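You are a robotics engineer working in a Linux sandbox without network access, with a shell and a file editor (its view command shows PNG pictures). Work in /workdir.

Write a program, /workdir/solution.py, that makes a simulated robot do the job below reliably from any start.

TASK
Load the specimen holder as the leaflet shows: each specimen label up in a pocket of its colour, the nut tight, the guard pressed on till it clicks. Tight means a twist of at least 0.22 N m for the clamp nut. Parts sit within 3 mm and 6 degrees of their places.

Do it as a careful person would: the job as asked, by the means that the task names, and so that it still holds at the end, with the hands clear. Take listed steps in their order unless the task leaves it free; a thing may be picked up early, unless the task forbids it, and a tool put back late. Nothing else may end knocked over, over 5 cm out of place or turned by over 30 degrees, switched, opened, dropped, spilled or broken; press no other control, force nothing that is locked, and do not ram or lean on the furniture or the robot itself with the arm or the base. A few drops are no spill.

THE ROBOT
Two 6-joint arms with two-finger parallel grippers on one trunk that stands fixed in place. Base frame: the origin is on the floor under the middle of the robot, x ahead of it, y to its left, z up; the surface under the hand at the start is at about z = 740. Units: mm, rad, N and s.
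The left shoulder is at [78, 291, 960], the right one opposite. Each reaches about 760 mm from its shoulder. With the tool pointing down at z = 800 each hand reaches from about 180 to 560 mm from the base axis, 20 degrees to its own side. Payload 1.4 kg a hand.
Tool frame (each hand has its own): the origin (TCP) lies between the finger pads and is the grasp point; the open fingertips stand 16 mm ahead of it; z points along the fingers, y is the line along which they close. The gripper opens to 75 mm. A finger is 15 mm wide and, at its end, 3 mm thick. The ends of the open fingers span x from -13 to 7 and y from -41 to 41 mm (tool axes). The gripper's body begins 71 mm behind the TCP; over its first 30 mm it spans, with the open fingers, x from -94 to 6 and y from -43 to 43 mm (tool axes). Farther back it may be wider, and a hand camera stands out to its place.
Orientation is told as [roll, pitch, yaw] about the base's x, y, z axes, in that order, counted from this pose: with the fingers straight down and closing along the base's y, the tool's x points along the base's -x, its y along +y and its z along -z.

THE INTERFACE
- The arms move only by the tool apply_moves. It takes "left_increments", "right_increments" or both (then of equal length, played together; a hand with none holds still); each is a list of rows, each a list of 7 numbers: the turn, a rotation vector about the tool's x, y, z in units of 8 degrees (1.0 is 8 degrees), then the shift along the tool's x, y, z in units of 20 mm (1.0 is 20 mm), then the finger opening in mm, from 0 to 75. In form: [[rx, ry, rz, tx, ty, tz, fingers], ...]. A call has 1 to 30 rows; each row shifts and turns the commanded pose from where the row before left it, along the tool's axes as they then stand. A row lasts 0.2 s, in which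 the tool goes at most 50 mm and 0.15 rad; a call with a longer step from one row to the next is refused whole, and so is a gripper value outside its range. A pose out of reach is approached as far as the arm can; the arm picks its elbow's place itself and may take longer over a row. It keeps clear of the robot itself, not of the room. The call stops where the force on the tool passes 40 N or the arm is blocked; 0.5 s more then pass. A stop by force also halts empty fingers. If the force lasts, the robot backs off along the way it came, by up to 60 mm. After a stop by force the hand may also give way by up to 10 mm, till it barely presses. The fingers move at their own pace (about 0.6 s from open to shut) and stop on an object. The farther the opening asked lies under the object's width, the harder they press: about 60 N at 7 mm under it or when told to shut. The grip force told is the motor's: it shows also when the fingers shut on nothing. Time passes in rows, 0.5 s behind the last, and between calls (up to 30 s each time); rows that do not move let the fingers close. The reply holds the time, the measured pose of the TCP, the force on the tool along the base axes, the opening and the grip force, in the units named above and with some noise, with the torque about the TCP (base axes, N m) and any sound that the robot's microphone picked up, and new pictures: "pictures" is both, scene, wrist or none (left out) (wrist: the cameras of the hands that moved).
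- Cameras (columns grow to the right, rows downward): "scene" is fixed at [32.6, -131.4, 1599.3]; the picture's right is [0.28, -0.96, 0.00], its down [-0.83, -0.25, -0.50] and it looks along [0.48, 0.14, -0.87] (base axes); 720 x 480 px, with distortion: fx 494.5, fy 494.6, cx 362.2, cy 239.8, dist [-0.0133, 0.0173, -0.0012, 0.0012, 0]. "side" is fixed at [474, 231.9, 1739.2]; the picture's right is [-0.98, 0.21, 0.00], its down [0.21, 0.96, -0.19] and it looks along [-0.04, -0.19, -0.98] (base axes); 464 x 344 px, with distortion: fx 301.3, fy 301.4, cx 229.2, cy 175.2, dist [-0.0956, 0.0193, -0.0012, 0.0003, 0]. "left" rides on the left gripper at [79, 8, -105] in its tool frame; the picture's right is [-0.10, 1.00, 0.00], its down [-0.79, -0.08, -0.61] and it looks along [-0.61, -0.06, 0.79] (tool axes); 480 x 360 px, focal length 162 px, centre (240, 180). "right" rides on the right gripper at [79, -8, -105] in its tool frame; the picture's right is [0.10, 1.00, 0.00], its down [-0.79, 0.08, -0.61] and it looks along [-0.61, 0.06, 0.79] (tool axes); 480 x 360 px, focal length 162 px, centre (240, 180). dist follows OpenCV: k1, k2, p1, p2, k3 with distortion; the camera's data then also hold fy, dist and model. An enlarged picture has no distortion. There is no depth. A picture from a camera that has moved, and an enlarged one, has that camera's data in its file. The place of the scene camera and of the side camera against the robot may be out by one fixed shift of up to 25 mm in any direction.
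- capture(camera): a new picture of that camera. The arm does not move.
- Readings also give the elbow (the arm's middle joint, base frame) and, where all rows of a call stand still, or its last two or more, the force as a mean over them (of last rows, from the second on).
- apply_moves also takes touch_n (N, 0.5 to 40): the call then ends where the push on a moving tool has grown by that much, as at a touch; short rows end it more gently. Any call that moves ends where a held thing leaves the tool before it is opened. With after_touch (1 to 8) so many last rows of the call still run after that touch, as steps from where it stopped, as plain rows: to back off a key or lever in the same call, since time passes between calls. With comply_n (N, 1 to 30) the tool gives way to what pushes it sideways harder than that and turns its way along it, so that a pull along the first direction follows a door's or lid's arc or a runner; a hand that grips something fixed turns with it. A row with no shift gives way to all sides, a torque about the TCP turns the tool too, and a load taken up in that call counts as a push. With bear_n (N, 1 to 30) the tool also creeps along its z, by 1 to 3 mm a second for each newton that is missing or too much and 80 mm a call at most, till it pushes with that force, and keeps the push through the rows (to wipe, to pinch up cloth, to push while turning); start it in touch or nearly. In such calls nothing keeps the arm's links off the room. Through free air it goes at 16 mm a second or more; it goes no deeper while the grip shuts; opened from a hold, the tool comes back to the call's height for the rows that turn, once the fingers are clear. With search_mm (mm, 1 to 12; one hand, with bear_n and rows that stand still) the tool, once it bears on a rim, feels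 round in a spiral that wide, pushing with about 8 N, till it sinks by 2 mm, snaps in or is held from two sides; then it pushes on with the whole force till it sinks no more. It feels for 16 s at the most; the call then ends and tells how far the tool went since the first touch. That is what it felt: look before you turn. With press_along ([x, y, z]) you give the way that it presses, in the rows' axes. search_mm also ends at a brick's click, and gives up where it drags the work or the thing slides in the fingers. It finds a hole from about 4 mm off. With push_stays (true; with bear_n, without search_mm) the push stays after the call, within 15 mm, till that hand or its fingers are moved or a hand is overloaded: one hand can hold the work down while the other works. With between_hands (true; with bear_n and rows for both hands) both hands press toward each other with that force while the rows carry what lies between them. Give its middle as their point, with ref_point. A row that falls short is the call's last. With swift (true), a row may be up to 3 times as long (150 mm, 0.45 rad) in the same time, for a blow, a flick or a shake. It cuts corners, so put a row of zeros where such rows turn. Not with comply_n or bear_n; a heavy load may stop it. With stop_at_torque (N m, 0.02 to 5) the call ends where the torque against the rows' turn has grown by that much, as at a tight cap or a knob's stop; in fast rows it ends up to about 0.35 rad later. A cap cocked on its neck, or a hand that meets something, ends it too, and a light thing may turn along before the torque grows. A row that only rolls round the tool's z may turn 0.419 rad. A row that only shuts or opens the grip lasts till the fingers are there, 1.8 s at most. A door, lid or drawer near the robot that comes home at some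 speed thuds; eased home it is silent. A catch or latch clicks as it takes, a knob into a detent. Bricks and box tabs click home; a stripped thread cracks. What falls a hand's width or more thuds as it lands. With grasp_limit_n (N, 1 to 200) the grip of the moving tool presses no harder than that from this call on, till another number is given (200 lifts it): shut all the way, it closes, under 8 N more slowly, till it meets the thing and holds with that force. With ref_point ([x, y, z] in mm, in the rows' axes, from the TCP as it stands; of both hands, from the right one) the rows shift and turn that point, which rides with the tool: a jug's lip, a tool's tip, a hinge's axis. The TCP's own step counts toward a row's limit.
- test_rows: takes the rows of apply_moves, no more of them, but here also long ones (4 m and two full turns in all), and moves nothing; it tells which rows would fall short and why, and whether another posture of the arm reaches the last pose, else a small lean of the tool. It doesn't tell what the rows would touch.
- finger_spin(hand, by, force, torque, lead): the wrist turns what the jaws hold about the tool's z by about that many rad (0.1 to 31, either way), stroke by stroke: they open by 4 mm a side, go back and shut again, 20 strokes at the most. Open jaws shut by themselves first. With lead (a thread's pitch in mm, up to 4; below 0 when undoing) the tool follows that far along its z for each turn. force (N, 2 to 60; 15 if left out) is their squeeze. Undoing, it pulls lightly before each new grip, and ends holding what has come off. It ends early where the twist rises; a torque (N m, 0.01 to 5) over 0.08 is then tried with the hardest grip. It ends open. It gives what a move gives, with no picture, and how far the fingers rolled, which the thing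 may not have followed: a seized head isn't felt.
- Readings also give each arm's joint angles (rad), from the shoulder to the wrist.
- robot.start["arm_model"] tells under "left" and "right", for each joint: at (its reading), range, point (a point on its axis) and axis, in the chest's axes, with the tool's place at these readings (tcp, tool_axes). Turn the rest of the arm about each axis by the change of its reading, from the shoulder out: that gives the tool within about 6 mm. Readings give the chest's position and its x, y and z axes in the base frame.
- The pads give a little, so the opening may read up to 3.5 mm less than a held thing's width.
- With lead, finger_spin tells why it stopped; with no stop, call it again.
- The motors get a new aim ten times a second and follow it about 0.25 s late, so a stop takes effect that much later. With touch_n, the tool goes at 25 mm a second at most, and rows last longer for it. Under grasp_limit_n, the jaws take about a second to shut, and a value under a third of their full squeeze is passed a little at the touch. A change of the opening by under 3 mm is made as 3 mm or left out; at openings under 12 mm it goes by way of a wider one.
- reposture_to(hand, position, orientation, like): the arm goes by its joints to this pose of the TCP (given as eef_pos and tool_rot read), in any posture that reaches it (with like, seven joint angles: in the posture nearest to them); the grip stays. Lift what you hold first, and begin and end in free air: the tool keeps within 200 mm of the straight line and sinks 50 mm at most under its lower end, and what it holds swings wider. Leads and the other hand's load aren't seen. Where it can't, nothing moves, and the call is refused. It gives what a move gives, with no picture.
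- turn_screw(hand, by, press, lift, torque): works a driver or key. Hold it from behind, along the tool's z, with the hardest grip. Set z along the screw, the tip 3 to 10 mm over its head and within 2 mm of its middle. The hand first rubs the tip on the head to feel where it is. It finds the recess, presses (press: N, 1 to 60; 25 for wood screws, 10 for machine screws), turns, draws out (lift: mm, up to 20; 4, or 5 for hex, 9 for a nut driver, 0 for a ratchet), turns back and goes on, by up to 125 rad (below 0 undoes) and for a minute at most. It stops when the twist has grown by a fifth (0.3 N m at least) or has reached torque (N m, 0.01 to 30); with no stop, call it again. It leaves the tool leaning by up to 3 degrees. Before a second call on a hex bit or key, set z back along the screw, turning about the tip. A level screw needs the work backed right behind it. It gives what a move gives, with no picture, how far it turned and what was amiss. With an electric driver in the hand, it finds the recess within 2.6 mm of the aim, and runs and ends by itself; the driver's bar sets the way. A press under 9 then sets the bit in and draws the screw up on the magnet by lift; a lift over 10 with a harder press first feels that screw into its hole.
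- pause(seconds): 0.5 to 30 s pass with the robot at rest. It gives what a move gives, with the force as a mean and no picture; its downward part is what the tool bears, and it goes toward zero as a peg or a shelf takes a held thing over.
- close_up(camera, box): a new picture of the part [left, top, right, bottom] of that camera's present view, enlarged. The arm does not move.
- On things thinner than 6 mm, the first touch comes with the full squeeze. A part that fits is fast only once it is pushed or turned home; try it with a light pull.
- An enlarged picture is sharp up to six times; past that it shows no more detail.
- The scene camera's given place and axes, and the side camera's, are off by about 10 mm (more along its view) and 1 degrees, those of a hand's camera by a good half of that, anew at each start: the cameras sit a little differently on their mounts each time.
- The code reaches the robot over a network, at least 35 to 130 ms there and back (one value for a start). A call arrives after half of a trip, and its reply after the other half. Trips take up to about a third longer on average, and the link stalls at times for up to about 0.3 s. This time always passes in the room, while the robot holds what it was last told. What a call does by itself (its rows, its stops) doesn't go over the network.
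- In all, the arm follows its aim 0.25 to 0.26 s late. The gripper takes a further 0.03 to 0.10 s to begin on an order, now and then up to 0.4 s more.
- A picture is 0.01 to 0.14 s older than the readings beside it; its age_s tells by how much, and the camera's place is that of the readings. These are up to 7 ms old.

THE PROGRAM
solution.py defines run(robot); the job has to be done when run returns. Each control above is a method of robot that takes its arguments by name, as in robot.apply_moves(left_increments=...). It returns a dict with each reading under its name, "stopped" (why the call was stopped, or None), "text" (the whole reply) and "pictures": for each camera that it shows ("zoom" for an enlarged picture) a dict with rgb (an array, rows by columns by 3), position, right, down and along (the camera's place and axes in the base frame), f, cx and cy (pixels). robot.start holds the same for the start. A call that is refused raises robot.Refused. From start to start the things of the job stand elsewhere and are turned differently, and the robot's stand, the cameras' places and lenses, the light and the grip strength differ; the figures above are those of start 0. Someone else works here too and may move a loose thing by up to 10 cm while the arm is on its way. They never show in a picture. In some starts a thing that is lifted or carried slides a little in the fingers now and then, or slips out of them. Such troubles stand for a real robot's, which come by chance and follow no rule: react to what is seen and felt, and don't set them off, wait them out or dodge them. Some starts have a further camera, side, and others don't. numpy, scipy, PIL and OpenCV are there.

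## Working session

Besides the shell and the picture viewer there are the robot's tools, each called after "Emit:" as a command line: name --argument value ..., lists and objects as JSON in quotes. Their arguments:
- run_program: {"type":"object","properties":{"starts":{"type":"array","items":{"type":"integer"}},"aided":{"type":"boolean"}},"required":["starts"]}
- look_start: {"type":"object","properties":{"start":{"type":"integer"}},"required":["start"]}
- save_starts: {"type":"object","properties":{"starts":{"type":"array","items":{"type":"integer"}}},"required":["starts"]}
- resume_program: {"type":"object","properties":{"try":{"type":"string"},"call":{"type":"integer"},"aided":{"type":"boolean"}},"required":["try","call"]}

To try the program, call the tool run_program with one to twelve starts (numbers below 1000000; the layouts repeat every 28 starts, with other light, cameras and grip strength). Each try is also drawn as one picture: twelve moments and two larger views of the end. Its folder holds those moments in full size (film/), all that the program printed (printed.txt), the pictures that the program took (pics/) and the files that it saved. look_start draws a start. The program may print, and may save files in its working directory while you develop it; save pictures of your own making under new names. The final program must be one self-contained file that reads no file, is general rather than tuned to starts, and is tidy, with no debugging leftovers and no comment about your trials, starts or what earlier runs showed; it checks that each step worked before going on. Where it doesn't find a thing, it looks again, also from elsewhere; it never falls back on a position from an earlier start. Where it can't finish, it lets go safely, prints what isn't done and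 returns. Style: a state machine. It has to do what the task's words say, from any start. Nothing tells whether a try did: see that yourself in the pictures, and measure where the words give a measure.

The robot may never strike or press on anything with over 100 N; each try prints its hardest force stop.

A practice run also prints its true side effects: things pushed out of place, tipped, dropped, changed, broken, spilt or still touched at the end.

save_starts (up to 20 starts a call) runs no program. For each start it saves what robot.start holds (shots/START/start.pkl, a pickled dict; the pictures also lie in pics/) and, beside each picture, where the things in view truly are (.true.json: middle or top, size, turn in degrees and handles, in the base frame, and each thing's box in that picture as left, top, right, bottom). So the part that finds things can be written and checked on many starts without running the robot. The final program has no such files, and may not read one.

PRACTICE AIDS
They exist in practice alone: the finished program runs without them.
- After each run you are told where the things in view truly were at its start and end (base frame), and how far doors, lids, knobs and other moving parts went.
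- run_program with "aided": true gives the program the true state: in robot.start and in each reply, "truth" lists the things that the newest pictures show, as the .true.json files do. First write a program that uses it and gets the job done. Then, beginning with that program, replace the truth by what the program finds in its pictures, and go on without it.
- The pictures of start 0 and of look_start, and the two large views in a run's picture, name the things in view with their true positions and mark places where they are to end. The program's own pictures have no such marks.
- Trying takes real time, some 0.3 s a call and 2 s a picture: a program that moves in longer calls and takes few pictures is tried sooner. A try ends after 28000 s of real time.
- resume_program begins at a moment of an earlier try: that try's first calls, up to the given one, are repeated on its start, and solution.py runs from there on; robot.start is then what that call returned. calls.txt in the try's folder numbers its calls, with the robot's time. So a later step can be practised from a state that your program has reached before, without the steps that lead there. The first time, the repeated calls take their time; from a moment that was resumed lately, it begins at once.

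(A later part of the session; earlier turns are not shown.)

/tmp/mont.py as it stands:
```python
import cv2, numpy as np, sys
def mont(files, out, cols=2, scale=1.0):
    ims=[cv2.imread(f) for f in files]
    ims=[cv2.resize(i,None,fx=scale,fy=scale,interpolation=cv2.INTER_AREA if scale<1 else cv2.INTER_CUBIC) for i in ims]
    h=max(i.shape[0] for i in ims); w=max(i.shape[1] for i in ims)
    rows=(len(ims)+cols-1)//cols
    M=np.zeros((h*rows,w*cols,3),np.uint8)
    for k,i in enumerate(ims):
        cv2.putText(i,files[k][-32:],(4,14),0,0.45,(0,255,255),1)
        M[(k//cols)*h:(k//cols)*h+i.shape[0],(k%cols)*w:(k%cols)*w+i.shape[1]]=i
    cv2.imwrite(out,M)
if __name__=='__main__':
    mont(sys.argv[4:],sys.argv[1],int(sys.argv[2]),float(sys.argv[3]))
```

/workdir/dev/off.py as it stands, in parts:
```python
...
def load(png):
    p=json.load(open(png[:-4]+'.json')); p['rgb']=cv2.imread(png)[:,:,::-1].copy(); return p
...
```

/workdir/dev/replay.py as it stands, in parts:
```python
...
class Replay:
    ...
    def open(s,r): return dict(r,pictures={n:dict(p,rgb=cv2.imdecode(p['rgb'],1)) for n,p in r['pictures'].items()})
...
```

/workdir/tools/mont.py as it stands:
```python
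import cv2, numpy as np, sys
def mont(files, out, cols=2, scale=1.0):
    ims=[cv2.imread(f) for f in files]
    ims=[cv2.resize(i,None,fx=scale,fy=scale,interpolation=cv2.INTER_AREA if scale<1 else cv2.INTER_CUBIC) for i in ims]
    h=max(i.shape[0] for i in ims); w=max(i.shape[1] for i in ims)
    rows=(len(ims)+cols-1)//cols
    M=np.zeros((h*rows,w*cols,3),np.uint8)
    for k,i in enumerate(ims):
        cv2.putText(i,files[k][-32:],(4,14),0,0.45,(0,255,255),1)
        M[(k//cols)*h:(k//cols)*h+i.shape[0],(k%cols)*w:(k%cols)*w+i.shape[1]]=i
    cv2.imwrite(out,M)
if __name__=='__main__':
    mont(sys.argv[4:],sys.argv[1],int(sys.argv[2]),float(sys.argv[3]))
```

```bash
cd /workdir && cat src/j_job.py dev/hooks.py dev/watch.py exp.py
```

```text
# ----------------------------------------------------------------------------
# The job, as a state machine: each state is a method that returns the next one
# ----------------------------------------------------------------------------

SCREWING_GRIP, PITCH, NUT_SEAT = (41, 4.0), 1.25, 46.0
TWIST = 0.4     # N m over what the wrist reads while the nut runs free; 0.22 is asked


class Seat:
    """Where a part belongs on its base. It comes in from hover mm above that place and begins to mate
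    entry mm above it, if it is no more than play mm aside."""

    def __init__(self, name, base, place, hover, entry, play):
        self.name, self.base, self.place, self.hover, self.entry, self.play = name, base, place, hover, entry, play
        self.part = None


def leaflet():
    return [Seat("disc", "plate", (0, 0, 16.5), 35, 9.5, 1.2),
            *[Seat(colour, "disc", (*centre, 3), 40, 9, 1.6) for colour, centre in POCKETS],
            Seat("pressure plate", "disc", (0, 0, 27), 55, 15, 0.8),
            Seat("nut", "disc", (0, 0, 53), 35, 15, 0.8),
            Seat("guard", "disc", (0, 0, 60), 28, 8, 0.8)]


class Job:
    def __init__(self, robot):
        self.world = World(robot)
        self.hands, self.seats = Hands(self.world), leaflet()
        self.seat, self.part, self.move, self.arm, self.source = None, None, None, None, None
        self.troubles, self.searches, self.detours = 0, 0, 0
        self.stroke, self.turns, self.twists, self.tight = None, 0.0, [0.15], False
        self.state = self.survey

    def run(self):
        for _ in range(1500):
            try:
                self.state = self.state()
            except (Trouble, self.world.robot.Refused) as trouble:
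                print("Trouble:", trouble)
                self.troubles += 1
                self.state = self.recover if self.troubles < 12 else None
            if self.state is None:
                break
        left = [seat.name for seat in self.seats if seat.part is None]
        print("Not done: " + ", ".join(left) if left else "The holder is loaded.")

    def target(self, seat):
        base = self.world.one(seat.base)
        return base.pose() @ standing(*seat.place, base.pin_yaw)

    def marks(self):
        """The parts by which to aim: the topmost wide ones of the holder, down to the plate."""
        return [seat.part for seat in self.seats[::-1] if seat.part and seat.name not in TINT] + [self.world.one("plate")]

    def survey(self):
        for arm in self.world.arms.values():
            arm.resync()
        self.hands.scan_from_above()
        for arm in self.world.arms.values():
            self.hands.scan_with(arm)
        return self.search

    def search(self):
        """Looks from one place after another, for as long as a part is missing."""
        hands, arms = self.hands, list(self.world.arms.values())
        looks = [lambda: self.arm and hands.scan_near(self.arm), hands.scan_from_above]
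        for how in ((380, 0.0, 0.3), (300, 0.5, 0.0), (300, -0.5, 0.0), (500, 0.0, 0.6), (200, 0.0, -0.2)):
            looks += [lambda arm=arm, how=how: hands.scan_with(arm, *how) for arm in arms]
        looks.insert(4, lambda: hands.scan_from_above(enlarged=True))
        if self.searches == len(looks) or not self.world.missing():
            self.searches = 0
            return self.choose
        self.searches += 1
        looks[self.searches - 1]()
        return self.search

    def choose(self):
        """Picks the leaflet's next step, and the part and the move for it."""
        seats = [seat for seat in self.seats if seat.part is None]
        if not seats:
            return self.finish
        if seats[0].name == "guard" and not self.tight:
            return self.reach_nut
        seats = [seat for seat in seats if seat.name == seats[0].name]
        parts = [part for part in self.world.all(seats[0].name) if part not in [seat.part for seat in self.seats]]
        if not parts or not self.world.one("plate"):
            print("Cannot find:", ", ".join(self.world.missing()))
            return self.finish
        if parts[0].held:
            return self.place if self.troubles % 3 else self.put_back
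        self.part = parts[0]
        self.move = Planner(self.world, self.part).plan([self.target(seat) for seat in seats], 6 + 4 * self.detours)
        if self.move.arm is None:
            print(f"The {self.part.name} is out of reach.")
            return self.finish
        self.arm = self.move.arm
        self.seat = min(seats, key=lambda seat: norm((self.target(seat) - self.move.target)[:3, 3]))
        return self.pick

    def pick(self):
        self.part.failed_moves.append(self.move)
        self.hands.reach_for(self.part, self.move)
        self.hands.grasp(self.arm, self.part, self.move.grip)
        self.part.failed_moves.pop()
        self.source = self.part.pose()
        return self.place

    def place(self):
        if not self.move.final:
            return self.set_down
        return self.insert

    def set_down(self):
        """Puts the part on a free place, from where it can be taken in a better way."""
        target = self.move.target @ self.hands.best_turn(self.part, self.move.target)
        self.hands.bring(self.part, lambda: target, (35, 8), [])
        self.hands.bear_down(self.part, target, 2.0)
        self.hands.let_go(self.part, None)
        self.hands.withdraw(self.arm, self.part)
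        self.detours += 1
        return self.choose if self.troubles < 8 and self.detours < 5 else self.finish

    def put_back(self):
        """Chooses a free place for the held part."""
        room, part = Room(self.world), self.part
        places = room.free_places(part.kind.radius, part.pose()[:3, 3], 8) + [self.source[:3, 3]]
        hand, turns = hand_points(part.grip[0] + 10), [standing(0, 0, 0, yaw) for yaw in AZIMUTHS]
        self.move.target = min((pose(position=place) @ turn for place in places for turn in turns),
                               key=lambda T: room.strain(self.arm, T @ inv(part.place.value), hand, 2.0))
        self.move.final = False
        return self.set_down

    def insert(self):
        hands, part, seat = self.hands, self.part, self.seat
        turn = hands.best_turn(part, self.target(seat))
        hands.bring(part, lambda: self.target(seat) @ turn, (seat.hover, seat.entry + 4), self.marks())
        hands.feel_in(part, shifted(self.target(seat), seat.entry * UP) @ turn, seat.play)
        return self.press_guard if part.name == "guard" else self.push_home

    def push_home(self):
        part, target = self.part, self.target(self.seat)
        if self.hands.bear_down(part, shifted(part.pose(), (target - part.pose())[2, 3] * UP), 4.0)[2] > 3.0:
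            raise Trouble(f"the {part.name} does not go home")
        return self.release

    def press_guard(self):
        """Presses harder and harder, until the guard clicks."""
        for force in (10, 16, 21, 26, 31):
            self.arm.press(force)
            if self.arm.reply.get("heard"):
                return self.release
            self.hands.check_grip(self.arm, self.part.grip[0])
        raise Trouble("the guard does not click")

    def release(self):
        self.hands.let_go(self.part, self.world.one(self.seat.base), self.seat.place)
        self.hands.withdraw(self.arm, self.part)
        return self.check

    def check(self):
        part, seat = self.part, self.seat
        if part not in self.hands.observe(self.arm, [self.marks()[0], part]):
            self.world.lose(part)
            raise Trouble(f"the {part.name} is not in its place")
        if norm(part.place.value[:3, 3] - seat.place) > 3.0 or lean_of(part.place.value) > rad(5):
            raise Trouble(f"the {part.name} does not sit right")
        seat.part, self.detours, self.troubles = part, 0, 0
        return self.choose

    def reach_nut(self):
        """Chooses the arm and the stroke with which to screw the nut down, and takes the open fingers there."""
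        self.part = nut = self.world.one("nut")
        room, place = Room(self.world), nut.pose()[:3, 3]
        self.stroke = max((room.stroke(arm, place, SCREWING_GRIP) for arm in self.world.arms.values()), key=lambda s: s.worth)
        if not len(self.stroke.azimuths):
            raise Trouble("the nut cannot be turned where it is")
        self.arm = self.stroke.arm
        self.hands.reach_for(nut, Move(0.0, self.arm, SCREWING_GRIP, self.stroke.tilt, self.stroke.azimuths[0]))
        return self.turn_nut

    def turn_nut(self):
        """Turns the nut through one stroke. Near its seat it goes a little at a time and reads the twist."""
        nut, arm, azimuths = self.part, self.arm, self.stroke.azimuths
        arm.grip(0)
        self.hands.check_grip(arm, SCREWING_GRIP[0])
        start, centre = arm.tool(), nut.pose()[:3, 3]
        path = [arm.solve(within_reach(arm, turned(start, (x - azimuths[0]) * UP, centre), 0.0), -1.0) for x in azimuths]
        near = nut.place.value[2, 3] - PITCH * np.ptp(azimuths) / (2 * np.pi) < NUT_SEAT + 1.0
        for piece in np.array_split(path, len(path) // 2 if near else 1):
            aims = [aim + arm.give(q, -2 * UP) for aim, q in zip(arm.aims_for(piece)[0], piece)]
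            stopped = arm.send(aims + aims[-1:] * 2, stop_at_torque=2 * TWIST)
            twist = arm.reply[arm.hand + "_wrist_torque"][2]
            self.hands.check_grip(arm, SCREWING_GRIP[0])
            resists = bool(stopped) or twist > np.median(self.twists) + TWIST
            if resists:
                break
            self.twists.append(twist)
        turns = (heading(start[:3, 1]) - heading(arm.tool()[:3, 1]) + 0.5) % (2 * np.pi) / (2 * np.pi) - 0.5 / (2 * np.pi)
        self.turns += max(turns, 0.05)
        height = max(nut.place.value[2, 3] - PITCH * turns, NUT_SEAT)
        self.world.attach(nut, nut.parent, [0.005, 0.005, 0.02, 0.2, 0.2, 0.8], lambda T: standing(*T[:2, 3], height, yaw_of(T)))
        self.hands.open_fingers(arm, SCREWING_GRIP[0])
        return self.check_nut if resists else self.swing_back

    def swing_back(self):
        nut, arm, stroke = self.part, self.arm, self.stroke
        if self.turns > 14:
            print("The nut does not get tight.")
            return self.finish
        poses = [hold_pose(nut.pose()[:3, 3], SCREWING_GRIP, stroke.tilt, x) for x in stroke.azimuths[::-1]]
        arm.follow([arm.solve(within_reach(arm, T, 0.0), -1.0) for T in poses])
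        if nut not in self.hands.observe(arm, [self.marks()[1], nut], 5.0):
            raise Trouble("the nut is not where it was")
        goal = hold_pose(nut.pose()[:3, 3], SCREWING_GRIP, stroke.tilt, stroke.azimuths[0])
        if norm(arm.settle(within_reach(arm, goal, 0.0), GRASP_POINT, across=1.5, upward=2.0, turn=0.035)) > 4.5:
            raise Trouble("the fingers do not come round the nut")
        return self.turn_nut

    def check_nut(self):
        nut = self.part
        self.hands.withdraw(self.arm, nut)
        if nut not in self.hands.observe(self.arm, [self.marks()[1], nut]) or nut.place.value[2, 3] > NUT_SEAT + 1.2:
            raise Trouble("the nut resists, but it is not down on the pressure plate")
        self.tight, self.troubles = True, 0
        return self.choose

    def recover(self):
        """Takes the push off the hand, finds out whether it still holds its part, and lifts it clear."""
        arm = self.arm
        if arm:
            part = self.hands.held_by(arm)
            if part and arm.opening < part.grip[0] - 5:
                self.world.lose(part)
                part, arm.load = None, 0.0
            arm.press(0)
            if not part and arm.jaws == 0:
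                arm.grip(self.part.kind.grips[0][0] + SPARE_OPENING)
            self.hands.lift(arm, float(np.clip(TABLE + 130 - arm.tool()[2, 3], 5, 30)))
        return self.search if self.troubles < 8 else self.finish

    def finish(self):
        if self.part and self.part.held:
            return self.put_back
        self.hands.make_way_for(None)
        return None


def run(robot):
    Job(robot).run()
# development only: recording, overlays, truth comparison
import pickle as _pk, os as _os, traceback as _tb
np.set_printoptions(precision=1, suppress=True, linewidth=200)
_NAME={'loading plate':'plate','holder disc':'disc','black specimen':'black','green specimen':'green','red specimen':'red','pressure plate':'pressure plate','clamp nut':'nut','thread guard':'guard'}
class Recorder:
    def __init__(s,robot):
        s.robot,s.start,s.Refused,s.log,s.n,s.truth,s.t=robot,robot.start,robot.Refused,[],0,[],0
        s.keep('start',{},robot.start)
    def keep(s,name,k,r):
        c=dict(r); c['pictures']={n:dict(p,rgb=cv2.imencode('.png',np.asarray(p['rgb'],np.uint8))[1]) for n,p in (r.get('pictures') or {}).items()}
        s.log.append((name,k,c)); s.t=r.get('t',s.t)
        if r.get('truth'): s.truth=r['truth']
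        if 'stop_at_torque' in k: s.lastM=r[[x for x in k if x.endswith('increments')][0][:-10]+'wrist_torque'][2]
        if name!='start':
            for key in ('sound','heard','sounds'):
                if r.get(key): print(f'  [{s.n}] {key}:',r[key])
            if r.get('stopped'): print(f'  [{s.n}] stopped:',r['stopped'])
    def __getattr__(s,name):
        def call(**k):
            s.n+=1; r=getattr(s.robot,name)(**k); s.keep(name,k,r); return r
        return call
    def save(s):
        _pk.dump(s.log,open('rec.pkl','wb'))
_D={'fits':[],'view':None,'n':0,'robot':None,'save':True}
def _flush():
    v=_D['view']
    if v is not None and _D['save']:
        k=1.5 if v.width<600 else 1.0
        im=np.ascontiguousarray((255*(v.rgb[:,:,::-1]/255.)**0.7).astype(np.uint8))
        cs=cv2.findContours(v.hidden.copy(),cv2.RETR_LIST,cv2.CHAIN_APPROX_NONE)[0]; cv2.drawContours(im,cs,-1,(255,120,0),1)
        im=cv2.resize(im,None,fx=k,fy=k,interpolation=cv2.INTER_CUBIC)
        for f,took in _D['fits']:
            if not hasattr(f,'rows') or f.count<10: continue
            uv=v.image(carry(f.T,f.rows[:,:3]))
            for p,ok in zip(uv,f.found):
                cv2.circle(im,tuple(np.rint(((p.clip(-999,1999)+0.5)*k-0.5)*8).astype(int)),9,((255,255,0) if ok else (255,0,255)) if took else ((0,200,255) if ok else (0,0,255)),-1,cv2.LINE_AA,3)
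        if v.camera.arm: im=np.ascontiguousarray(im[::-1,::-1])
        cv2.putText(im,f"{_D['n']} {v.camera.name}",(4,16),0,0.55,(0,255,255),2)
        cv2.imwrite(f"o{_D['n']:03d}.jpg",im,[cv2.IMWRITE_JPEG_QUALITY,88])
    _D['view'],_D['fits']=None,[]
def _wrap(cls,name):
    def deco(f):
        old=getattr(cls,name); setattr(cls,name,lambda self,*a,**k: f(old,self,*a,**k))
    return deco
@_wrap(World,'look')
def _(old,self,*a,**k):
    _flush(); v=old(self,*a,**k); _D['view'],_D['n']=v,self.robot.n; return v
@_wrap(World,'take')
def _(old,self,view,predict,unknowns,fit,size,period=2*np.pi,trial=False):
    if not trial: _D['fits'].append((fit,True)); _D['took']=fit
    r=old(self,view,predict,unknowns,fit,size,period,trial)
    if trial: _D['chi']=r
    return r
@_wrap(Fit,'refine')
def _(old,self,*a,**k):
    _D['last']=self; return old(self,*a,**k)
@_wrap(World,'measure')
def _(old,self,view,part,*a,**k):
    T0=inv(view.camera.pose())@part.pose(); _D['last']=None; ok=old(self,view,part,*a,**k); f=_D['took'] if ok else _D['last']
    if not ok and f is not None: _D['fits'].append((f,False))
    d=view.T[:3,:3]@((inv(view.camera.pose())@part.pose())[:3,3]-T0[:3,3])
    print(f"  [{_D['n']}] {part.name}{'(held)' if part.held else ''}: "+(f"sup {f.support:.2f} n {f.count} " if f is not None else '')+(f"chi {_D['chi']:.0f} moved {d}" if ok else 'NOT FOUND'))
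    return ok
@_wrap(World,'calibrate')
def _(old,self,arm):
    m=self.cameras[arm.hand].mount; p=m.value.copy(); ok=old(self,arm)
    if not ok: _D['fits'].append((_D['last'],False))
    print(f"  [{_D['n']}] fingers {arm.hand} sup {_D['last'].support:.2f} mount {m.value[:3,3]} turn {np.degrees(rotv(p[:3,:3].T@m.value[:3,:3]))}")
    return ok
def report(world):
    best=world.known()
    for p in world.parts:
        T=p.pose(); print(f"PART {p.name} {T[:3,3]} yaw {np.degrees(yaw_of(T)):.1f} seen {len(p.sightings)}{'' if p in best else ' (spare)'}")
    print('pins',[p.pin_votes.round(2).tolist() for p in world.parts if p.name=='plate'],'missing',world.missing())

def _off(arm,goal,point):
    T=arm.tool(); return f"{carry(T,point)-carry(goal,point)} {np.degrees(norm(rotv(T[:3,:3]@goal[:3,:3].T))):.1f}deg"
@_wrap(Arm,'settle')
def _(old,self,goal,point,*a,**k):
    n=self.robot.n; b=_off(self,goal,point); r=old(self,goal,point,*a,**k)
    print(f"  [{self.robot.n}] settle {b}"+(f" -> {_off(self,goal,point)} in {self.robot.n-n}" if self.robot.n>n else '')); return r
@_wrap(Hands,'reach_for')
def _(old,self,part,move):
    print(f"PICK {part.name} {part.pose()[:2,3]} {move.arm.hand} grip {move.grip} tilt {np.degrees(move.tilt):.0f} az {np.degrees(move.azimuth):.0f} cost {move.cost:.1f} final {move.final} t {self.world.robot.t:.0f}")
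    old(self,part,move)
@_wrap(Hands,'bear_down')
def _(old,self,part,target,*a,**k):
    r=old(self,part,target,*a,**k); D=inv(target)@part.pose()
    print(f"  [{self.world.robot.n}] pressed {a}: off {part.pose()[:3,3]-target[:3,3]} lean {np.degrees(lean_of(D)):.1f} F {part.parent.force()}"); return r
@_wrap(Arm,'press')
def _(old,self,force):
    z=self.tool()[2,3]; old(self,force)
    if force: print(f"  [{self.robot.n}] press {force}: dz {self.tool()[2,3]-z:.1f} F {self.force()}")
class _Saver(_pk.Pickler):
    def persistent_id(s,o):
        if isinstance(o,Recorder): return ('robot',)
        if isinstance(o,Kind): return ('kind',[k for k,v in KINDS.items() if v is o][0])
        if isinstance(o,type) and globals().get(o.__name__) is o and o.__name__!='Rotation': return ('class',o.__name__)
        if isinstance(o,View): return ('lens',[n for n,c in _D['job'].world.cameras.items() if c.lens is o][0])
        if isinstance(o,dict) and o.get('pictures'): return ('reply',{k:v for k,v in o.items() if k!='pictures'})
def _checkpoint(job,name):
    if not _D['save']: return
    st=job.state; job.state=name
    with open(f"ck{job.world.robot.n:04d}.pkl",'wb') as f: _Saver(f).dump(job)
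    job.state=st
def _restore(path,r):
    f=open(path,'rb'); start=_pk.load(open(_os.path.dirname(path)+'/start.pkl','rb')); _pk.dump(start,open('start.pkl','wb'))
    class L(_pk.Unpickler):
        def persistent_load(s,p): return {'robot':lambda:r,'kind':lambda:KINDS[p[1]],'class':lambda:globals()[p[1]],'lens':lambda:View(start['pictures'][p[1]]),'reply':lambda:p[1]}[p[0]]()
    job=L(f).load(); job.state=getattr(job,job.state); r.n=int(path[-8:-4]); return job
def _trace(name):
    old=getattr(Job,name)
    def state(self):
        r=self.world.robot
        if name in CHECKPOINTS: _checkpoint(self,name)
        if name not in QUIET: print(f"== {name} [{r.n}] t {r.t:.0f}")
        _n0=len(self.twists); nxt=old(self)
        if name=='search' and nxt.__name__=='choose' and self.arm is None: report(self.world)
        if name=='turn_nut': print(f"  [{r.n}] stroke turns {self.turns:.2f} z {self.part.place.value[2,3]:.1f} twists {self.twists[_n0:]} last {r.lastM}")
        if name=='reach_nut': print(f"  stroke tilt {np.degrees(self.stroke.tilt):.0f} az {np.degrees(self.stroke.azimuths[[0,-1]])}")
        if name=='check': print('  seated',self.part.name,self.part.place.value[:3,3]-self.seat.place,np.degrees(lean_of(self.part.place.value)).round(1))
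        return nxt
    state.__name__=name; setattr(Job,name,state)
CHECKPOINTS=('choose','place'); QUIET=('choose','pick','place','check','insert','turn_nut','swing_back','push_home','release')
for _n,_f in list(vars(Job).items()):
    if callable(_f) and _f.__code__.co_argcount==1 and _n not in('run','marks') and not _n.startswith('_'): _trace(_n)
def dev_run(robot,limit=2400,resume=None,tweak=None):
    import sys,io
    dog=_watchdog(limit); r=_D['robot']=Recorder(robot); t0=time.process_time(); out=sys.stdout; log=sys.stdout=io.StringIO()
    try:
        if resume: job=_restore(resume,r)
        else:
            job=Job(r)
            if _D['save']: _pk.dump({'pictures':{k:dict(v) for k,v in robot.start['pictures'].items()}},open('start.pkl','wb'))
        _D['job']=job
        if tweak: tweak(job)
        job.run()
    except BaseException: print('CRASH',_tb.format_exc()[-1200:])
    finally:
        sys.stdout=out; dog.cancel(); _flush(); r.save(); text=log.getvalue(); open('log.txt','w').write(text)
        if 'CRASH' in text: print(text[text.index('CRASH'):])
        print('\n'.join([l for l in text.split('\n') if l[:1].isalpha() and not l.startswith(('PICK','PART','pins','STROKE','CRASH'))][-14:]))
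        print(f'calls {r.n} t {r.t:.0f} cpu {time.process_time()-t0:.0f}')
import time
import threading as _th, ctypes as _ct
class Watchdog(BaseException):
    pass
def _watchdog(limit):
    main=_th.current_thread().ident
    t=_th.Timer(limit,lambda: _ct.pythonapi.PyThreadState_SetAsyncExc(_ct.c_ulong(main),_ct.py_object(Watchdog))); t.daemon=True; t.start()
    return t
def run(robot): dev_run(robot)
```

```bash
cd /workdir && cut -c1-190 runs/024_start10/log.txt | head -150
```

```text
== survey [0] t 0
  [9] fingers left sup 0.91 mount [  81.    13.3 -110.5] turn [ 0.2 -0.1 -0.5]
  [13] fingers right sup 0.98 mount [ 79.2  -9.  -99.3] turn [0.2 0.7 0.1]
== search [13] t 28
== search [13] t 28
== search [16] t 36
== search [18] t 46
PART plate [ 571.2 -137.9  740. ] yaw 45.9 seen 4
PART disc [739.4  45.  739.9] yaw 173.1 seen 4
PART pressure plate [ 348.4 -520.   740. ] yaw -0.8 seen 1 (spare)
PART red [265.7 -68.8 740. ] yaw -0.5 seen 4
PART green [ 489.3 -282.9  740.1] yaw -0.5 seen 4
PART black [ 335.1 -250.2  740. ] yaw -0.3 seen 4
PART black [ 363.4 -161.6  739.9] yaw -1.2 seen 5
PART red [ 410.4 -437.5  740. ] yaw -0.5 seen 3
PART guard [ 260.  -287.3  740. ] yaw 0.1 seen 3
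PART nut [537.5  25.  740. ] yaw 0.9 seen 3
PART green [382.8  52.7 740. ] yaw -0.0 seen 3
PART guard [602.3 194.6 740. ] yaw 0.2 seen 1 (spare)
PART pressure plate [597.8 194.6 740. ] yaw -0.3 seen 2
PART nut [ 801.5 -420.2  740. ] yaw 0.3 seen 1 (spare)
PART pressure plate [ 733.1 -533.6  740. ] yaw -1.0 seen 1 (spare)
pins [[0.0, 2.76]] missing []
PICK disc [739.4  45. ] left grip (8, 53) tilt 60 az 340 cost 19.9 final True t 46
  [20] disc: sup 0.99 n 164 chi 8 moved [0.4 9.9 2.5]
  [22] disc: sup 0.97 n 256 chi 2 moved [-1.1  0.4 -1.6]
  [22] settle [ 0.3 -1.6  0.4] 0.2deg
  [26] settle [ 0.1 -0.7  3. ] 0.0deg -> [ 1.3  0.2 -1. ] 0.8deg in 3
  [29] plate: sup 0.57 n 40 NOT FOUND
  [29] disc(held): sup 0.85 n 256 chi 1 moved [ 0.6 -0.7  1.7]
Trouble: the plate is not where it was
== recover [29] t 73
  [31] stopped: stopped in row 6 (left hand): the arm was blocked; the commanded pose is now the measured one
Trouble: the left arm was stopped: stopped in row 6 (left hand): the arm was blocked; the commanded pose is now the measured one
== recover [31] t 77
  [33] stopped: stopped in row 9 (left hand): the arm was blocked; the commanded pose is now the measured one
Trouble: the left arm was stopped: stopped in row 9 (left hand): the arm was blocked; the commanded pose is now the measured one
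== recover [33] t 81
  [35] stopped: stopped in row 8 (left hand): the arm was blocked; the commanded pose is now the measured one
Trouble: the left arm was stopped: stopped in row 8 (left hand): the arm was blocked; the commanded pose is now the measured one
== recover [35] t 84
  [37] stopped: stopped in row 8 (left hand): the arm was blocked; the commanded pose is now the measured one
Trouble: the left arm was stopped: stopped in row 8 (left hand): the arm was blocked; the commanded pose is now the measured one
== recover [37] t 88
== search [39] t 92
== search [41] t 94
== search [44] t 101
  [46] plate: sup 0.82 n 38 chi 3 moved [ 1.1 -1.6  3.9]
  [46] disc(held): sup 0.88 n 256 chi 64 moved [ 2.6 -3.7 -3.5]
  [48] plate: sup 0.82 n 45 chi 1 moved [ 0.  -0.1  1. ]
  [48] disc(held): sup 0.89 n 256 chi 0 moved [ 0.  -0.1 -0. ]
  [52] settle [ 7.1 -4.4  8.5] 2.0deg -> [ 2.9 -2.2  3.7] 0.7deg in 4
  [53] pressed (): off [ 4.4 -4.2 10.6] lean 1.4 F [-2.1  2.3 -0.7]
  [54] pressed (): off [ 5.7 -4.9 10.1] lean 1.6 F [-1.9  1.9 -0.6]
  [55] pressed (): off [ 4.6 -3.9  8.7] lean 1.3 F [-0.6  0.7 -0.9]
  [56] pressed (): off [ 4.3 -4.2  8.9] lean 1.3 F [-2.8  1.6 -0.6]
  [57] pressed (): off [ 5.  -4.7  9.5] lean 1.5 F [-1.7  1.1 -1.4]
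  [58] pressed (): off [ 6.1 -5.1  9.7] lean 1.5 F [-2.2  1.6 -0.6]
  [59] pressed (): off [ 5.5 -4.   8.4] lean 1.2 F [-1.7  1.2 -0.9]
  [60] pressed (): off [ 6.8 -5.   9.7] lean 1.6 F [-0.3  0.1 -2. ]
  [61] pressed (): off [ 6.9 -5.   8.9] lean 1.8 F [-0.6  0.6 -0.8]
  [62] pressed (): off [ 7.2 -4.8  9.2] lean 1.8 F [-0.9  0.4 -1.3]
  [63] pressed (): off [ 6.8 -4.6  9.8] lean 1.7 F [-0.2  0.2 -1.4]
  [64] pressed (): off [ 8.1 -5.6 12.7] lean 1.9 F [ 0.3 -0.6 -1.9]
  [65] pressed (): off [ 4.8 -2.7  7.9] lean 1.0 F [-5.   3.9 -0.4]
  [66] pressed (): off [ 6.4 -4.4  9.7] lean 1.4 F [-1.6  1.3 -1.8]
Trouble: the disc does not go in
== recover [66] t 197
  [68] stopped: stopped in row 8 (left hand): the arm was blocked; the commanded pose is now the measured one
Trouble: the left arm was stopped: stopped in row 8 (left hand): the arm was blocked; the commanded pose is now the measured one
== recover [68] t 201
  [69] stopped: stopped in row 3 (left hand): the arm was blocked; the commanded pose is now the measured one
  [70] stopped: stopped in row 8 (left hand): the arm was blocked; the commanded pose is now the measured one
Trouble: the left arm was stopped: stopped in row 8 (left hand): the arm was blocked; the commanded pose is now the measured one
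== recover [70] t 205
== finish [72] t 208
== put_back [72] t 208
== set_down [72] t 208
  [74] disc(held): sup 0.97 n 256 chi 6 moved [-0.5  0.5 -0. ]
  [76] disc(held): sup 0.95 n 256 chi 2 moved [-0.2  0.1 -0. ]
  [80] settle [10.8 -7.6  4.4] 2.4deg -> [ 6.2 -7.   3.9] 2.1deg in 4
  [81] pressed (2.0,): off [ 2.4 -3.3  0.8] lean 0.7 F [0.3 0.1 1.2]
== finish [85] t 232
Not done: disc, black, black, green, green, red, red, pressure plate, nut, guard
```

```bash
cd /workdir && grep -n "PICK nut" runs/024_start6/log.txt | head -1; awk '/PICK nut/{f=1} f' runs/024_start6/log.txt | cut -c1-170 | head -70; cat dev/joints.py dev/an8b.py
```

```text
157:PICK nut [ 189.  -119.1] left grip (41, 2.5) tilt 40 az 200 cost 8.2 final True t 354
PICK nut [ 189.  -119.1] left grip (41, 2.5) tilt 40 az 200 cost 8.2 final True t 354
  [189] nut: sup 0.76 n 86 chi 4 moved [ 0.4 -2.3  5.7]
  [191] nut: sup 0.54 n 85 NOT FOUND
Trouble: the nut is not where it was
== recover [191] t 370
== search [193] t 373
== search [195] t 375
== search [199] t 386
PICK nut [ 189.9 -119.6] left grip (41, 2.5) tilt 40 az 200 cost 14.3 final True t 386
  [202] nut: sup 0.66 n 86 chi 0 moved [-0.4  0.1  0.8]
  [204] nut: sup 0.56 n 85 NOT FOUND
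Trouble: the nut is not where it was
== recover [204] t 405
== search [206] t 408
== search [208] t 410
== search [212] t 421
PICK nut [ 189.8 -119.7] right grip (41, 2.5) tilt 45 az 140 cost 17.7 final True t 421
  [215] nut: sup 0.67 n 84 NOT FOUND
Trouble: the nut is not where it was
== recover [215] t 438
== search [217] t 442
== search [219] t 445
== search [223] t 453
PICK nut [ 189.9 -119.4] left grip (41, 2.5) tilt 35 az 200 cost 19.7 final False t 453
  [227] nut: sup 0.74 n 84 chi 1 moved [ 0.6 -1.8  0.4]
  [229] nut: sup 0.54 n 85 NOT FOUND
Trouble: the nut is not where it was
== recover [229] t 476
== search [231] t 479
== search [233] t 481
== search [238] t 492
PICK nut [ 189.8 -120. ] left grip (41, 2.5) tilt 50 az 200 cost 22.1 final True t 492
  [242] nut: sup 0.81 n 86 chi 1 moved [-1.9  0.5  0.1]
  [244] nut: sup 0.59 n 86 NOT FOUND
Trouble: the nut is not where it was
== recover [244] t 514
== search [246] t 517
== search [248] t 519
== search [253] t 532
PICK nut [ 189.7 -119.7] right grip (41, 2.5) tilt 45 az 140 cost 23.6 final False t 532
  [256] nut: sup 0.98 n 82 chi 0 moved [-0.1  0.   0. ]
  [260] nut: sup 0.73 n 85 chi 0 moved [0.  0.6 0.4]
  [264] settle [ 50.  -71.9  62.7] 40.4deg -> [ 31.1 -62.   99.6] 68.9deg in 4
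  [271] settle [ 64.5 -79.2  66.3] 40.6deg -> [ 23.4 -68.3  76.9] 59.0deg in 4
Trouble: the hand cannot get down to the nut
== recover [271] t 597
== search [273] t 602
PICK nut [ 189.6 -119.6] left grip (41, 2.5) tilt 45 az 220 cost 25.3 final False t 602
  [277] nut: sup 0.86 n 86 chi 1 moved [ 1.4 -1.8  0.2]
  [279] nut: sup 0.58 n 86 NOT FOUND
Trouble: the nut is not where it was
== recover [279] t 619
== search [281] t 623
== search [283] t 625
== search [288] t 635
PICK nut [ 189.5 -120.1] left grip (41, 2.5) tilt 35 az 200 cost 27.3 final False t 635
  [292] nut: sup 1.00 n 84 chi 3 moved [-0.6  4.4 -4.9]
  [295] nut: sup 0.97 n 86 chi 0 moved [ 0.1  0.8 -1.1]
Trouble: row 4 steps farther than a row can; nothing moved
== recover [303] t 673
== finish [305] t 679
Not done: nut, guard
# python dev/joints.py RUN lo hi : joint tracking of each follow()/resync
import sys,io,os,contextlib
sys.path.insert(0,'/workdir/dev'); from replay import Replay
import numpy as np
run=sys.argv[1]; lo,hi=int(sys.argv[2]),int(sys.argv[3])
g={}; f=f'/workdir/runs/{run}/solution.py'; exec(compile(open(f).read(),f,'exec'),g); g['_D']['save']=False; A=g['Arm']; old=A.follow; olds=A.resync; out=[]
def follow(self,path):
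    q0=self.q.copy(); old(self,path)
    out.append(f"{self.robot.n} n{len(path)} dq {((path[-1]-q0)*1000).round().astype(int)} side {self.side.astype(int)} aim-q {((self.aim-self.q)*1000).round().astype(int)} err {((self.q-path[-1])*1000).round().astype(int)} F {self.force()}")
def resync(self):
    q0=self.q.copy(); olds(self); out.append(f"{self.robot.n} resync moved {((self.q-q0)*1000).round().astype(int)} F {self.force()}")
A.follow=follow; A.resync=resync; os.makedirs('/tmp/rp',exist_ok=True); os.chdir('/tmp/rp')
with contextlib.redirect_stdout(io.StringIO()): g['run'](Replay(run))
for l in out:
    if lo<=int(l.split()[0])<=hi: print(l)
exec(open('/workdir/dev/off.py').read())
sys.path.insert(0,'/workdir/dev'); import kin
out=pickle.load(open('/workdir/dev/an8.pkl','rb'))
def grav(ch,q):
    T,J,pt=ch.fk(q,True); ax=J[3:].T
    W=T[:3,3]+T[:3,:3]@[-30,0,-110]
    ms=[(1,(pt[1]+pt[2])/2,1.3),(2,(pt[2]+pt[3])/2,0.9),(3,pt[4],0.45),(4,pt[5],0.4),(5,W,0.8)]
    tau=np.zeros(6)
    for j in range(6):
        for i,c,m in ms:
            if i>=j: tau[j]+=np.cross(c-pt[j],[0,0,-9.81*m])@ax[j]/1000
    return tau
def gn(f,n):
    x=np.zeros(n)
    for it in range(6):
        r=f(x)
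        if it<2: J=np.stack([(f(x+1e-5*e)-r)/1e-5 for e in np.eye(n)],1)
        w=1/(1+(r/2)**2) if it>1 else np.ones(len(r)); w[-n:]=1
        x=x-np.linalg.solve(J.T@(J*w[:,None]),J.T@(w*r))
    return x
for (s,h),(res,M) in out.items():
    S=pickle.load(open(f'/workdir/shots/{s}/start.pkl','rb')); ch=kin.Chain(S,h)
    for i,r in enumerate(res): r['dir']=np.sign(r['q']-res[i-1]['q']) if i else np.zeros(6); r['tau']=grav(ch,r['q'])
    res=[r for r in res if r['support']>0.65]
    print('=====',s,h,'mount',M[:3,3],'tau mean',np.mean([r['tau'] for r in res],0),'sd',np.std([r['tau'] for r in res],0))
    def model(x,r,use):
        q=r['q']+x[:6]+use[0]*x[12:18]*r['tau']+use[1]*x[18:24]*r['dir']+use[3]*x[30:36]*np.tanh(r['tau']/0.1)+use[4]*x[36:42]*(r['q']-ch.q0)
        B=turned(np.eye(4),use[2]*x[24:27],ch.pt[0]); B[:3,3]+=use[2]*100*x[27:30]
        return B@ch.fk(q)@M@pose(rotm(x[6:9]),100*x[9:12])
    def resid(x,use,raw=False):
        o=[]
        for r in res:
            C=model(x,r,use); D=r['true']@inv(C); X=carry(C,[0,0,130])
            o.append(np.r_[np.degrees(rotv(D[:3,:3])),carry(D,X)-X])
        o=np.array(o)
        return o if raw else np.r_[(o/[.2,.2,.2,1,1,1]).ravel(),x/0.05]
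    for name,use in (('off+mount',[0,0,0,0,0]),('+sag',[1,0,0,0,0]),('+sag+dir',[1,1,0,0,0]),('+sag+base',[1,0,1,0,0]),('+sag+gsign',[1,0,0,1,0]),('+sag+scale',[1,0,0,0,1]),('all',[1,1,1,1,1])):
        x=gn(lambda x:resid(x,use),42); e=resid(x,use,True)
        print(name.ljust(11),'rms',1.48*np.median(np.abs(e),0),'off',np.degrees(x[:6]).round(1),'mnt',np.degrees(x[6:9]).round(1),(100*x[9:12]).round(1))
    print('   sag deg/Nm',np.degrees(x[12:18]),'dir',np.degrees(x[18:24]),'\n   base',np.degrees(x[24:27]),100*x[27:30],'gsign',np.degrees(x[30:36]),'scale%',100*x[36:42])
    if h=='right' and s==0: print(e[::2].T.round(1))
```

```bash
cd /workdir && python tools/mont.py /tmp/m.jpg 3 0.6 runs/024_start6/o189.jpg runs/024_start6/o191.jpg runs/024_start6/o215.jpg runs/024_start6/o256.jpg runs/024_start6/o260.jpg runs/024_start6/o295.jpg; python dev/joints.py 024_start6 253 304 | cut -c1-220
```

```text
255 n22 dq [  316   352   683  -722  -620 -1712] side [ 1  1  1 -1 -1  1] aim-q [  315   463   556  -713  -638 -1686] err [-310 -446 -541  691  620 1700] F [3.1 0.6 3.2]
259 n46 dq [  308   589   583  -877  -620 -1699] side [ 1  1  1 -1 -1 -1] aim-q [ 326  404  -18 -146 -139 -513] err [-321 -387   33  125  121  499] F [0.  1.3 2.6]
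261 n7 dq [ 317  162   94 -144 -102 -209] side [ 1  1  1 -1 -1 -1] aim-q [ 263  384   65 -192 -185 -576] err [-258 -368  -52  170  167  562] F [ 0.9 -1.   2.5]
262 n7 dq [ 336  207  129 -246 -127 -313] side [ 1  1  1 -1 -1 -1] aim-q [ 229  309  139 -246 -238 -561] err [-224 -293 -124  225  219  546] F [ 0.9 -1.   2.7]
263 n8 dq [ 297  213  152 -280 -148 -373] side [ 1  1  1 -1 -1 -1] aim-q [ 222  235  188 -293 -262 -520] err [-217 -219 -173  271  244  506] F [ 0.2 -1.   2.9]
264 n9 dq [ 271  200  168 -284 -179 -407] side [ 1  1  1 -1 -1 -1] aim-q [ 232  184  207 -308 -255 -493] err [-227 -167 -192  286  237  478] F [ 0.6 -1.2  2.8]
267 n57 dq [   29   732   -25  -208  -427 -1286] side [-1  1 -1 -1 -1 -1] aim-q [ 354  416  -51 -151 -156 -468] err [-359 -400   29  129  137  454] F [-0.2  1.2  2.8]
268 n8 dq [ 341  240  124 -187 -114 -272] side [ 1  1  1 -1 -1 -1] aim-q [ 278  476    0 -214 -167 -570] err [-273 -461   14  192  148  555] F [ 0.3 -1.1  2.7]
269 n8 dq [ 369  348  111 -386 -147 -358] side [ 1  1  1 -1 -1 -1] aim-q [ 239  451   63 -295 -225 -567] err [-234 -435  -50  273  207  552] F [ 0.6 -1.   2.6]
270 n9 dq [ 280  370  104 -389 -153 -420] side [ 1  1  1 -1 -1 -1] aim-q [ 229  420  108 -370 -258 -525] err [-224 -403  -93  348  240  510] F [-0.1 -0.9  2.8]
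271 n10 dq [ 245  360  116 -372 -207 -450] side [ 1  1  1 -1 -1 -1] aim-q [ 213  405  124 -390 -279 -526] err [-207 -389 -110  368  260  511] F [ 0.3 -1.1  3. ]
273 n2 dq [  0  -4 -18  22   0   0] side [ 0 -1 -1  1  0  0] aim-q [  49  -42  329 -267 -340 -563] err [  74   26 -350  290   28   84] F [-1.3 -2.4 -2.5]
274 n7 dq [-436  305 -197  154   27  375] side [-1  1 -1  1  1  1] aim-q [-364  187   79 -127 -144  -59] err [ 358 -172 -101  150  162   74] F [-2.   0.1 -3.3]
276 n22 dq [ 1034   792  -185  -783  -781 -1338] side [ 1  1  1 -1 -1  1] aim-q [  8  36  19 -43 -26  -3] err [ -2 -12   2  19   5   7] F [ 0.7 -0.   2.4]
278 n6 dq [   9  100   29 -145   -8   -8] side [ 1  1  1 -1 -1 -1] aim-q [  16  126   49 -169  -31  -29] err [ -8 -96 -29 144   8   7] F [-0.8  1.3  2.8]
281 n4 dq [ -1 -35 -44  79   0  -1] side [ 0 -1 -1  1  0 -1] aim-q [   9   -4  116 -148  -10  -23] err [   2  -21 -124  163   -1   -1] F [ 0.2  0.6 -3.4]
282 n5 dq [   1   40   93 -134    0    2] side [ 1  1  1 -1  0  1] aim-q [   9   68  113 -174   -9  -24] err [  0 -37 -90 149  -1  24] F [ 1.4 -0.6  1.4]
285 n17 dq [-1034  -678   413   359   773  1302] side [-1  1 -1  1  1  1] aim-q [-275   27  115  -99  111   88] err [ 269   -9 -124  115 -102  -86] F [ 0.1 -0.8 -3.2]
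286 n7 dq [-364  172  101 -150 -162  -73] side [-1  1  1 -1 -1 -1] aim-q [-380  187  124 -183 -195 -104] err [ 375 -171 -109  161  176   89] F [-0.2 -3.  -2.8]
289 n7 dq [-369  171  109 -161 -176  -89] side [-1  1  1 -1 -1 -1] aim-q [-387  187  127 -185 -199 -109] err [ 382 -171 -112  162  180   95] F [ 1.9 -0.6 -0.5]
291 n21 dq [  834   935  -400  -447  -511 -1628] side [ 1  1  1 -1 -1  1] aim-q [  819   981  -652  -194  -395 -1094] err [-812 -954  673  169  374 1097] F [ 4.4 -1.7  2.1]
294 n41 dq [  815  1019  -619  -290  -376 -1097] side [ 1  1 -1  1 -1 -1] aim-q [ 738  571 -493  -79 -175 -469] err [-731 -544  484   95  153  449] F [-5.4  2.1 -0.7]
297 n21 dq [ 817  218   84 -231 -282 -192] side [ 1  1  1 -1 -1 -1] aim-q [1413  830   71 -730 -483 -492] err [-1406  -808   -50   705   461   472] F [ 3.  -0.1  2. ]
299 n30 dq [1485    0  800 -276 -806 -217] side [ 1  1  1 -1 -1 -1] aim-q [1369  868  406 -206 -945 -283] err [-1362   -38  -385   181   923   263] F [3.  1.3 0.9]
302 n62 dq [3053    0  367 -583    0  942] side [ 1  1  1 -1 -1  1] aim-q [ 2852   754   236  -193 -1379   390] err [-2845   115  -215   168   434  -387] F [-0.7  2.1  2.3]
304 n35 dq [ 1746    71    60     0 -1352   -92] side [ 1  1  1 -1 -1 -1] aim-q [ 2802  1064   475  -278 -1819  -311] err [-2795 -1048  -453    85  1797   291] F [-0.4  0.3  4.5]
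```

View /tmp/m.jpg

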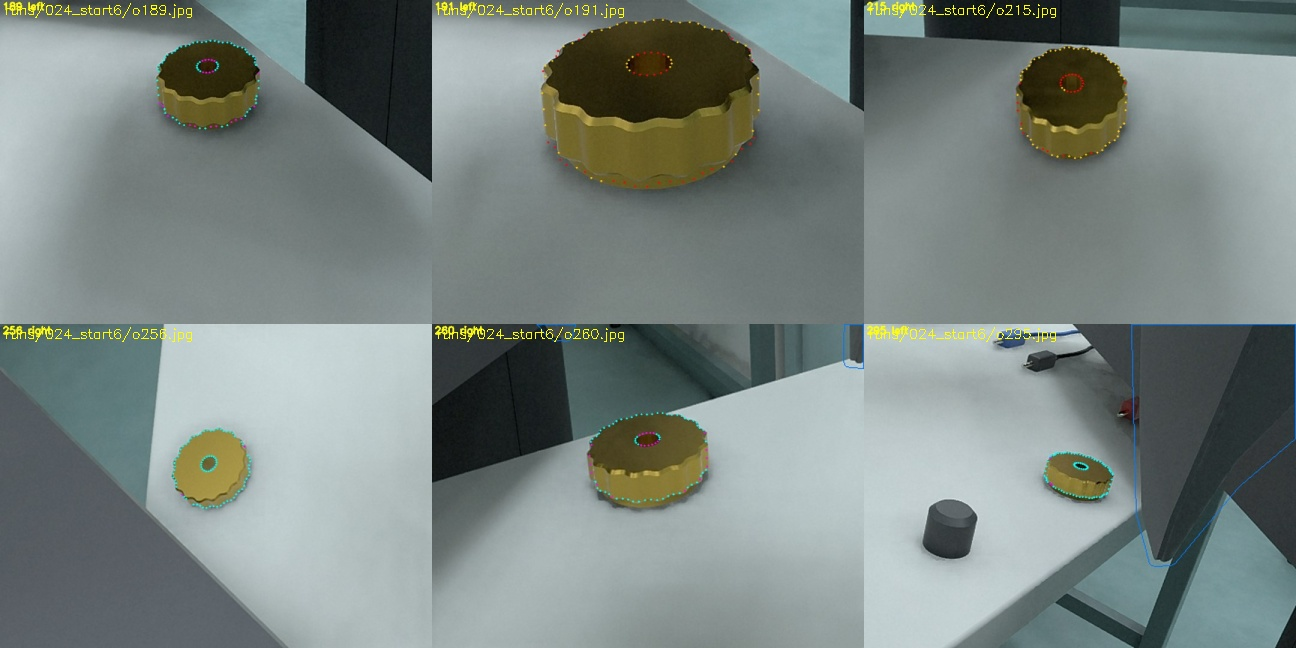

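```bash
cd /workdir && cat dev/replay.py; cat > /tmp/c1.py <<'E'
import pickle,sys,numpy as np
np.set_printoptions(precision=2,suppress=True,linewidth=200)
L=pickle.load(open(f'/workdir/runs/{sys.argv[1]}/rec.pkl','rb'))
for i in range(int(sys.argv[2]),min(int(sys.argv[3]),len(L))):
    n,k,r=L[i]
    h=[x[:-11] for x in k if x.endswith('increments')]
    if h:
        h=h[0]; print(i,h,len(k[h+'_increments']),'t',r['t'],np.array(r[h+'_eef_pos']).round(0),np.array(r[h+'_joint angles']),r['stopped'] or '', '|', r['text'][r['text'].find('short')-60:r['text'].find('short')+140].replace('\n',' ') if 'short' in r['text'] else '')
    else: print(i,n,k.get('camera',k.get('hand')))
E
python /tmp/c1.py 024_start6 250 275 | cut -c1-330
```

```text
# python dev/replay.py RUN [solution]: replays a recorded try through solution.py; overlays go to /tmp/rp
import pickle,sys,os,cv2,shutil
class Replay:
    class Refused(Exception): pass
    def __init__(s,run):
        s.log=pickle.load(open(f'/workdir/runs/{run}/rec.pkl','rb')); s.i=0; s.start=s.open(s.log[0][2])
    def open(s,r): return dict(r,pictures={n:dict(p,rgb=cv2.imdecode(p['rgb'],1)) for n,p in r['pictures'].items()})
    def __getattr__(s,name):
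        def call(**k):
            s.i+=1
            if s.i>=len(s.log) or s.log[s.i][0]!=name: raise SystemExit(f'replay diverged at call {s.i}: {name}')
            return s.open(s.log[s.i][2])
        return call
if __name__=='__main__':
    shutil.rmtree('/tmp/rp',ignore_errors=True); os.makedirs('/tmp/rp'); os.chdir('/tmp/rp'); g={}
    f=sys.argv[2] if len(sys.argv)>2 else '/workdir/solution.py'
    exec(compile(open(f).read(),f,'exec'),g); g['run'](Replay(sys.argv[1]))
250 left 10 t 530.4 [ 257.  295. 1005.] [ 0.01 -0.12  0.    1.84  1.42  1.55  0.01]  | 
251 right 13 t 531.6 [ 252. -246. 1039.] [ 0.23 -0.14  0.    1.71  1.51  1.45 -0.26]  | n: row 3 (row 3: joint 4 at its end (1 is at the shoulder); short by 13.0 mm and 0.105 rad) right joints allow a turn about the tool's z of: [1.047, -0.698] chest position: [-0.1, -0.1, 959.9] chest a
252 capture scene
253 capture side
254 right 30 t 541.2 [ 251. -245. 1039.] [ 0.23 -0.14  0.    1.71  1.52  1.45 -0.27]  | n: row 3 (row 3: joint 4 at its end (1 is at the shoulder); short by 11.0 mm and 0.105 rad) right joints allow a turn about the tool's z of: [1.047, -0.698] chest position: [-0.1, -0.1, 959.9] chest a
255 right 5 t 542.8 [ 226. -252. 1023.] [ 0.23 -0.23  0.    1.85  1.49  1.45 -0.27]  | 
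256 close_up right
257 right 30 t 544.3 [ 221. -251. 1026.] [ 0.22 -0.23  0.    1.84  1.51  1.45 -0.17]  | n: row 3 (row 3: joint 4 at its end (1 is at the shoulder); short by 11.0 mm and 0.105 rad) right joints allow a turn about the tool's z of: [0.698, -0.524] chest position: [-0.1, -0.1, 959.9] chest a
258 right 30 t 550.9 [ 243. -202.  859.] [ 0.23 -0.09  0.    2.43  0.82  0.99 -1.33]  | 
259 right 6 t 552.8 [ 247. -195.  842.] [ 0.22 -0.03  0.    2.47  0.73  0.95 -1.48]  | 
260 close_up right
261 right 14 t 556.5 [ 228. -195.  867.] [ 0.28 -0.24  0.    2.51  0.76  1.01 -1.12]  | 
262 right 14 t 559.9 [ 222. -185.  878.] [ 0.39 -0.32  0.    2.52  0.74  1.1  -0.89]  | 
263 right 15 t 563.5 [ 223. -181.  882.] [ 0.47 -0.33  0.    2.5   0.73  1.2  -0.76]  | 
264 right 16 t 567.4 [ 224. -179.  881.] [ 0.51 -0.3   0.    2.47  0.73  1.25 -0.68]  | 
265 right 30 t 574.1 [ 241. -221.  898.] [ 0.31 -0.24  0.    2.35  0.91  1.28 -0.74]  | 
266 right 30 t 580.7 [ 261. -204.  830.] [ 0.19  0.02  0.    2.46  0.67  0.98 -1.46]  | 
267 right 5 t 582.3 [ 261. -203.  826.] [ 0.18  0.04  0.    2.48  0.65  0.96 -1.51]  | 
268 right 15 t 585.9 [ 217. -203.  837.] [ 0.25 -0.18  0.    2.61  0.66  1.   -1.23]  | 
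269 right 15 t 589.6 [ 211. -186.  836.] [ 0.39 -0.27  0.    2.67  0.54  1.06 -1.04]  | 
270 right 16 t 593.4 [ 217. -186.  837.] [ 0.44 -0.3   0.    2.68  0.5   1.15 -0.95]  | 
271 right 17 t 597.4 [ 216. -186.  839.] [ 0.48 -0.34  0.    2.69  0.5   1.2  -0.89]  | 
272 right 7 t 599.6 [ 224. -246.  909.] [ 0.36 -0.49  0.    2.47  0.89  1.51 -0.41]  | 
273 right 9 t 602.1 [ 231. -231. 1000.] [ 0.43 -0.47  0.    2.1   1.2   1.54 -0.32]  | 
274 right 19 t 608.4 [ 226. -260. 1052.] [ 0.35 -0.34  0.    1.8   1.5   1.73  0.13]  | n: row 7 (row 7: joint 4 at its end (1 is at the shoulder); short by 9.0 mm and 0.07 rad) right joints allow a turn about the tool's z of: [0.873, -0.524] chest position: [-0.1, -0.1, 959.9] chest axe
```

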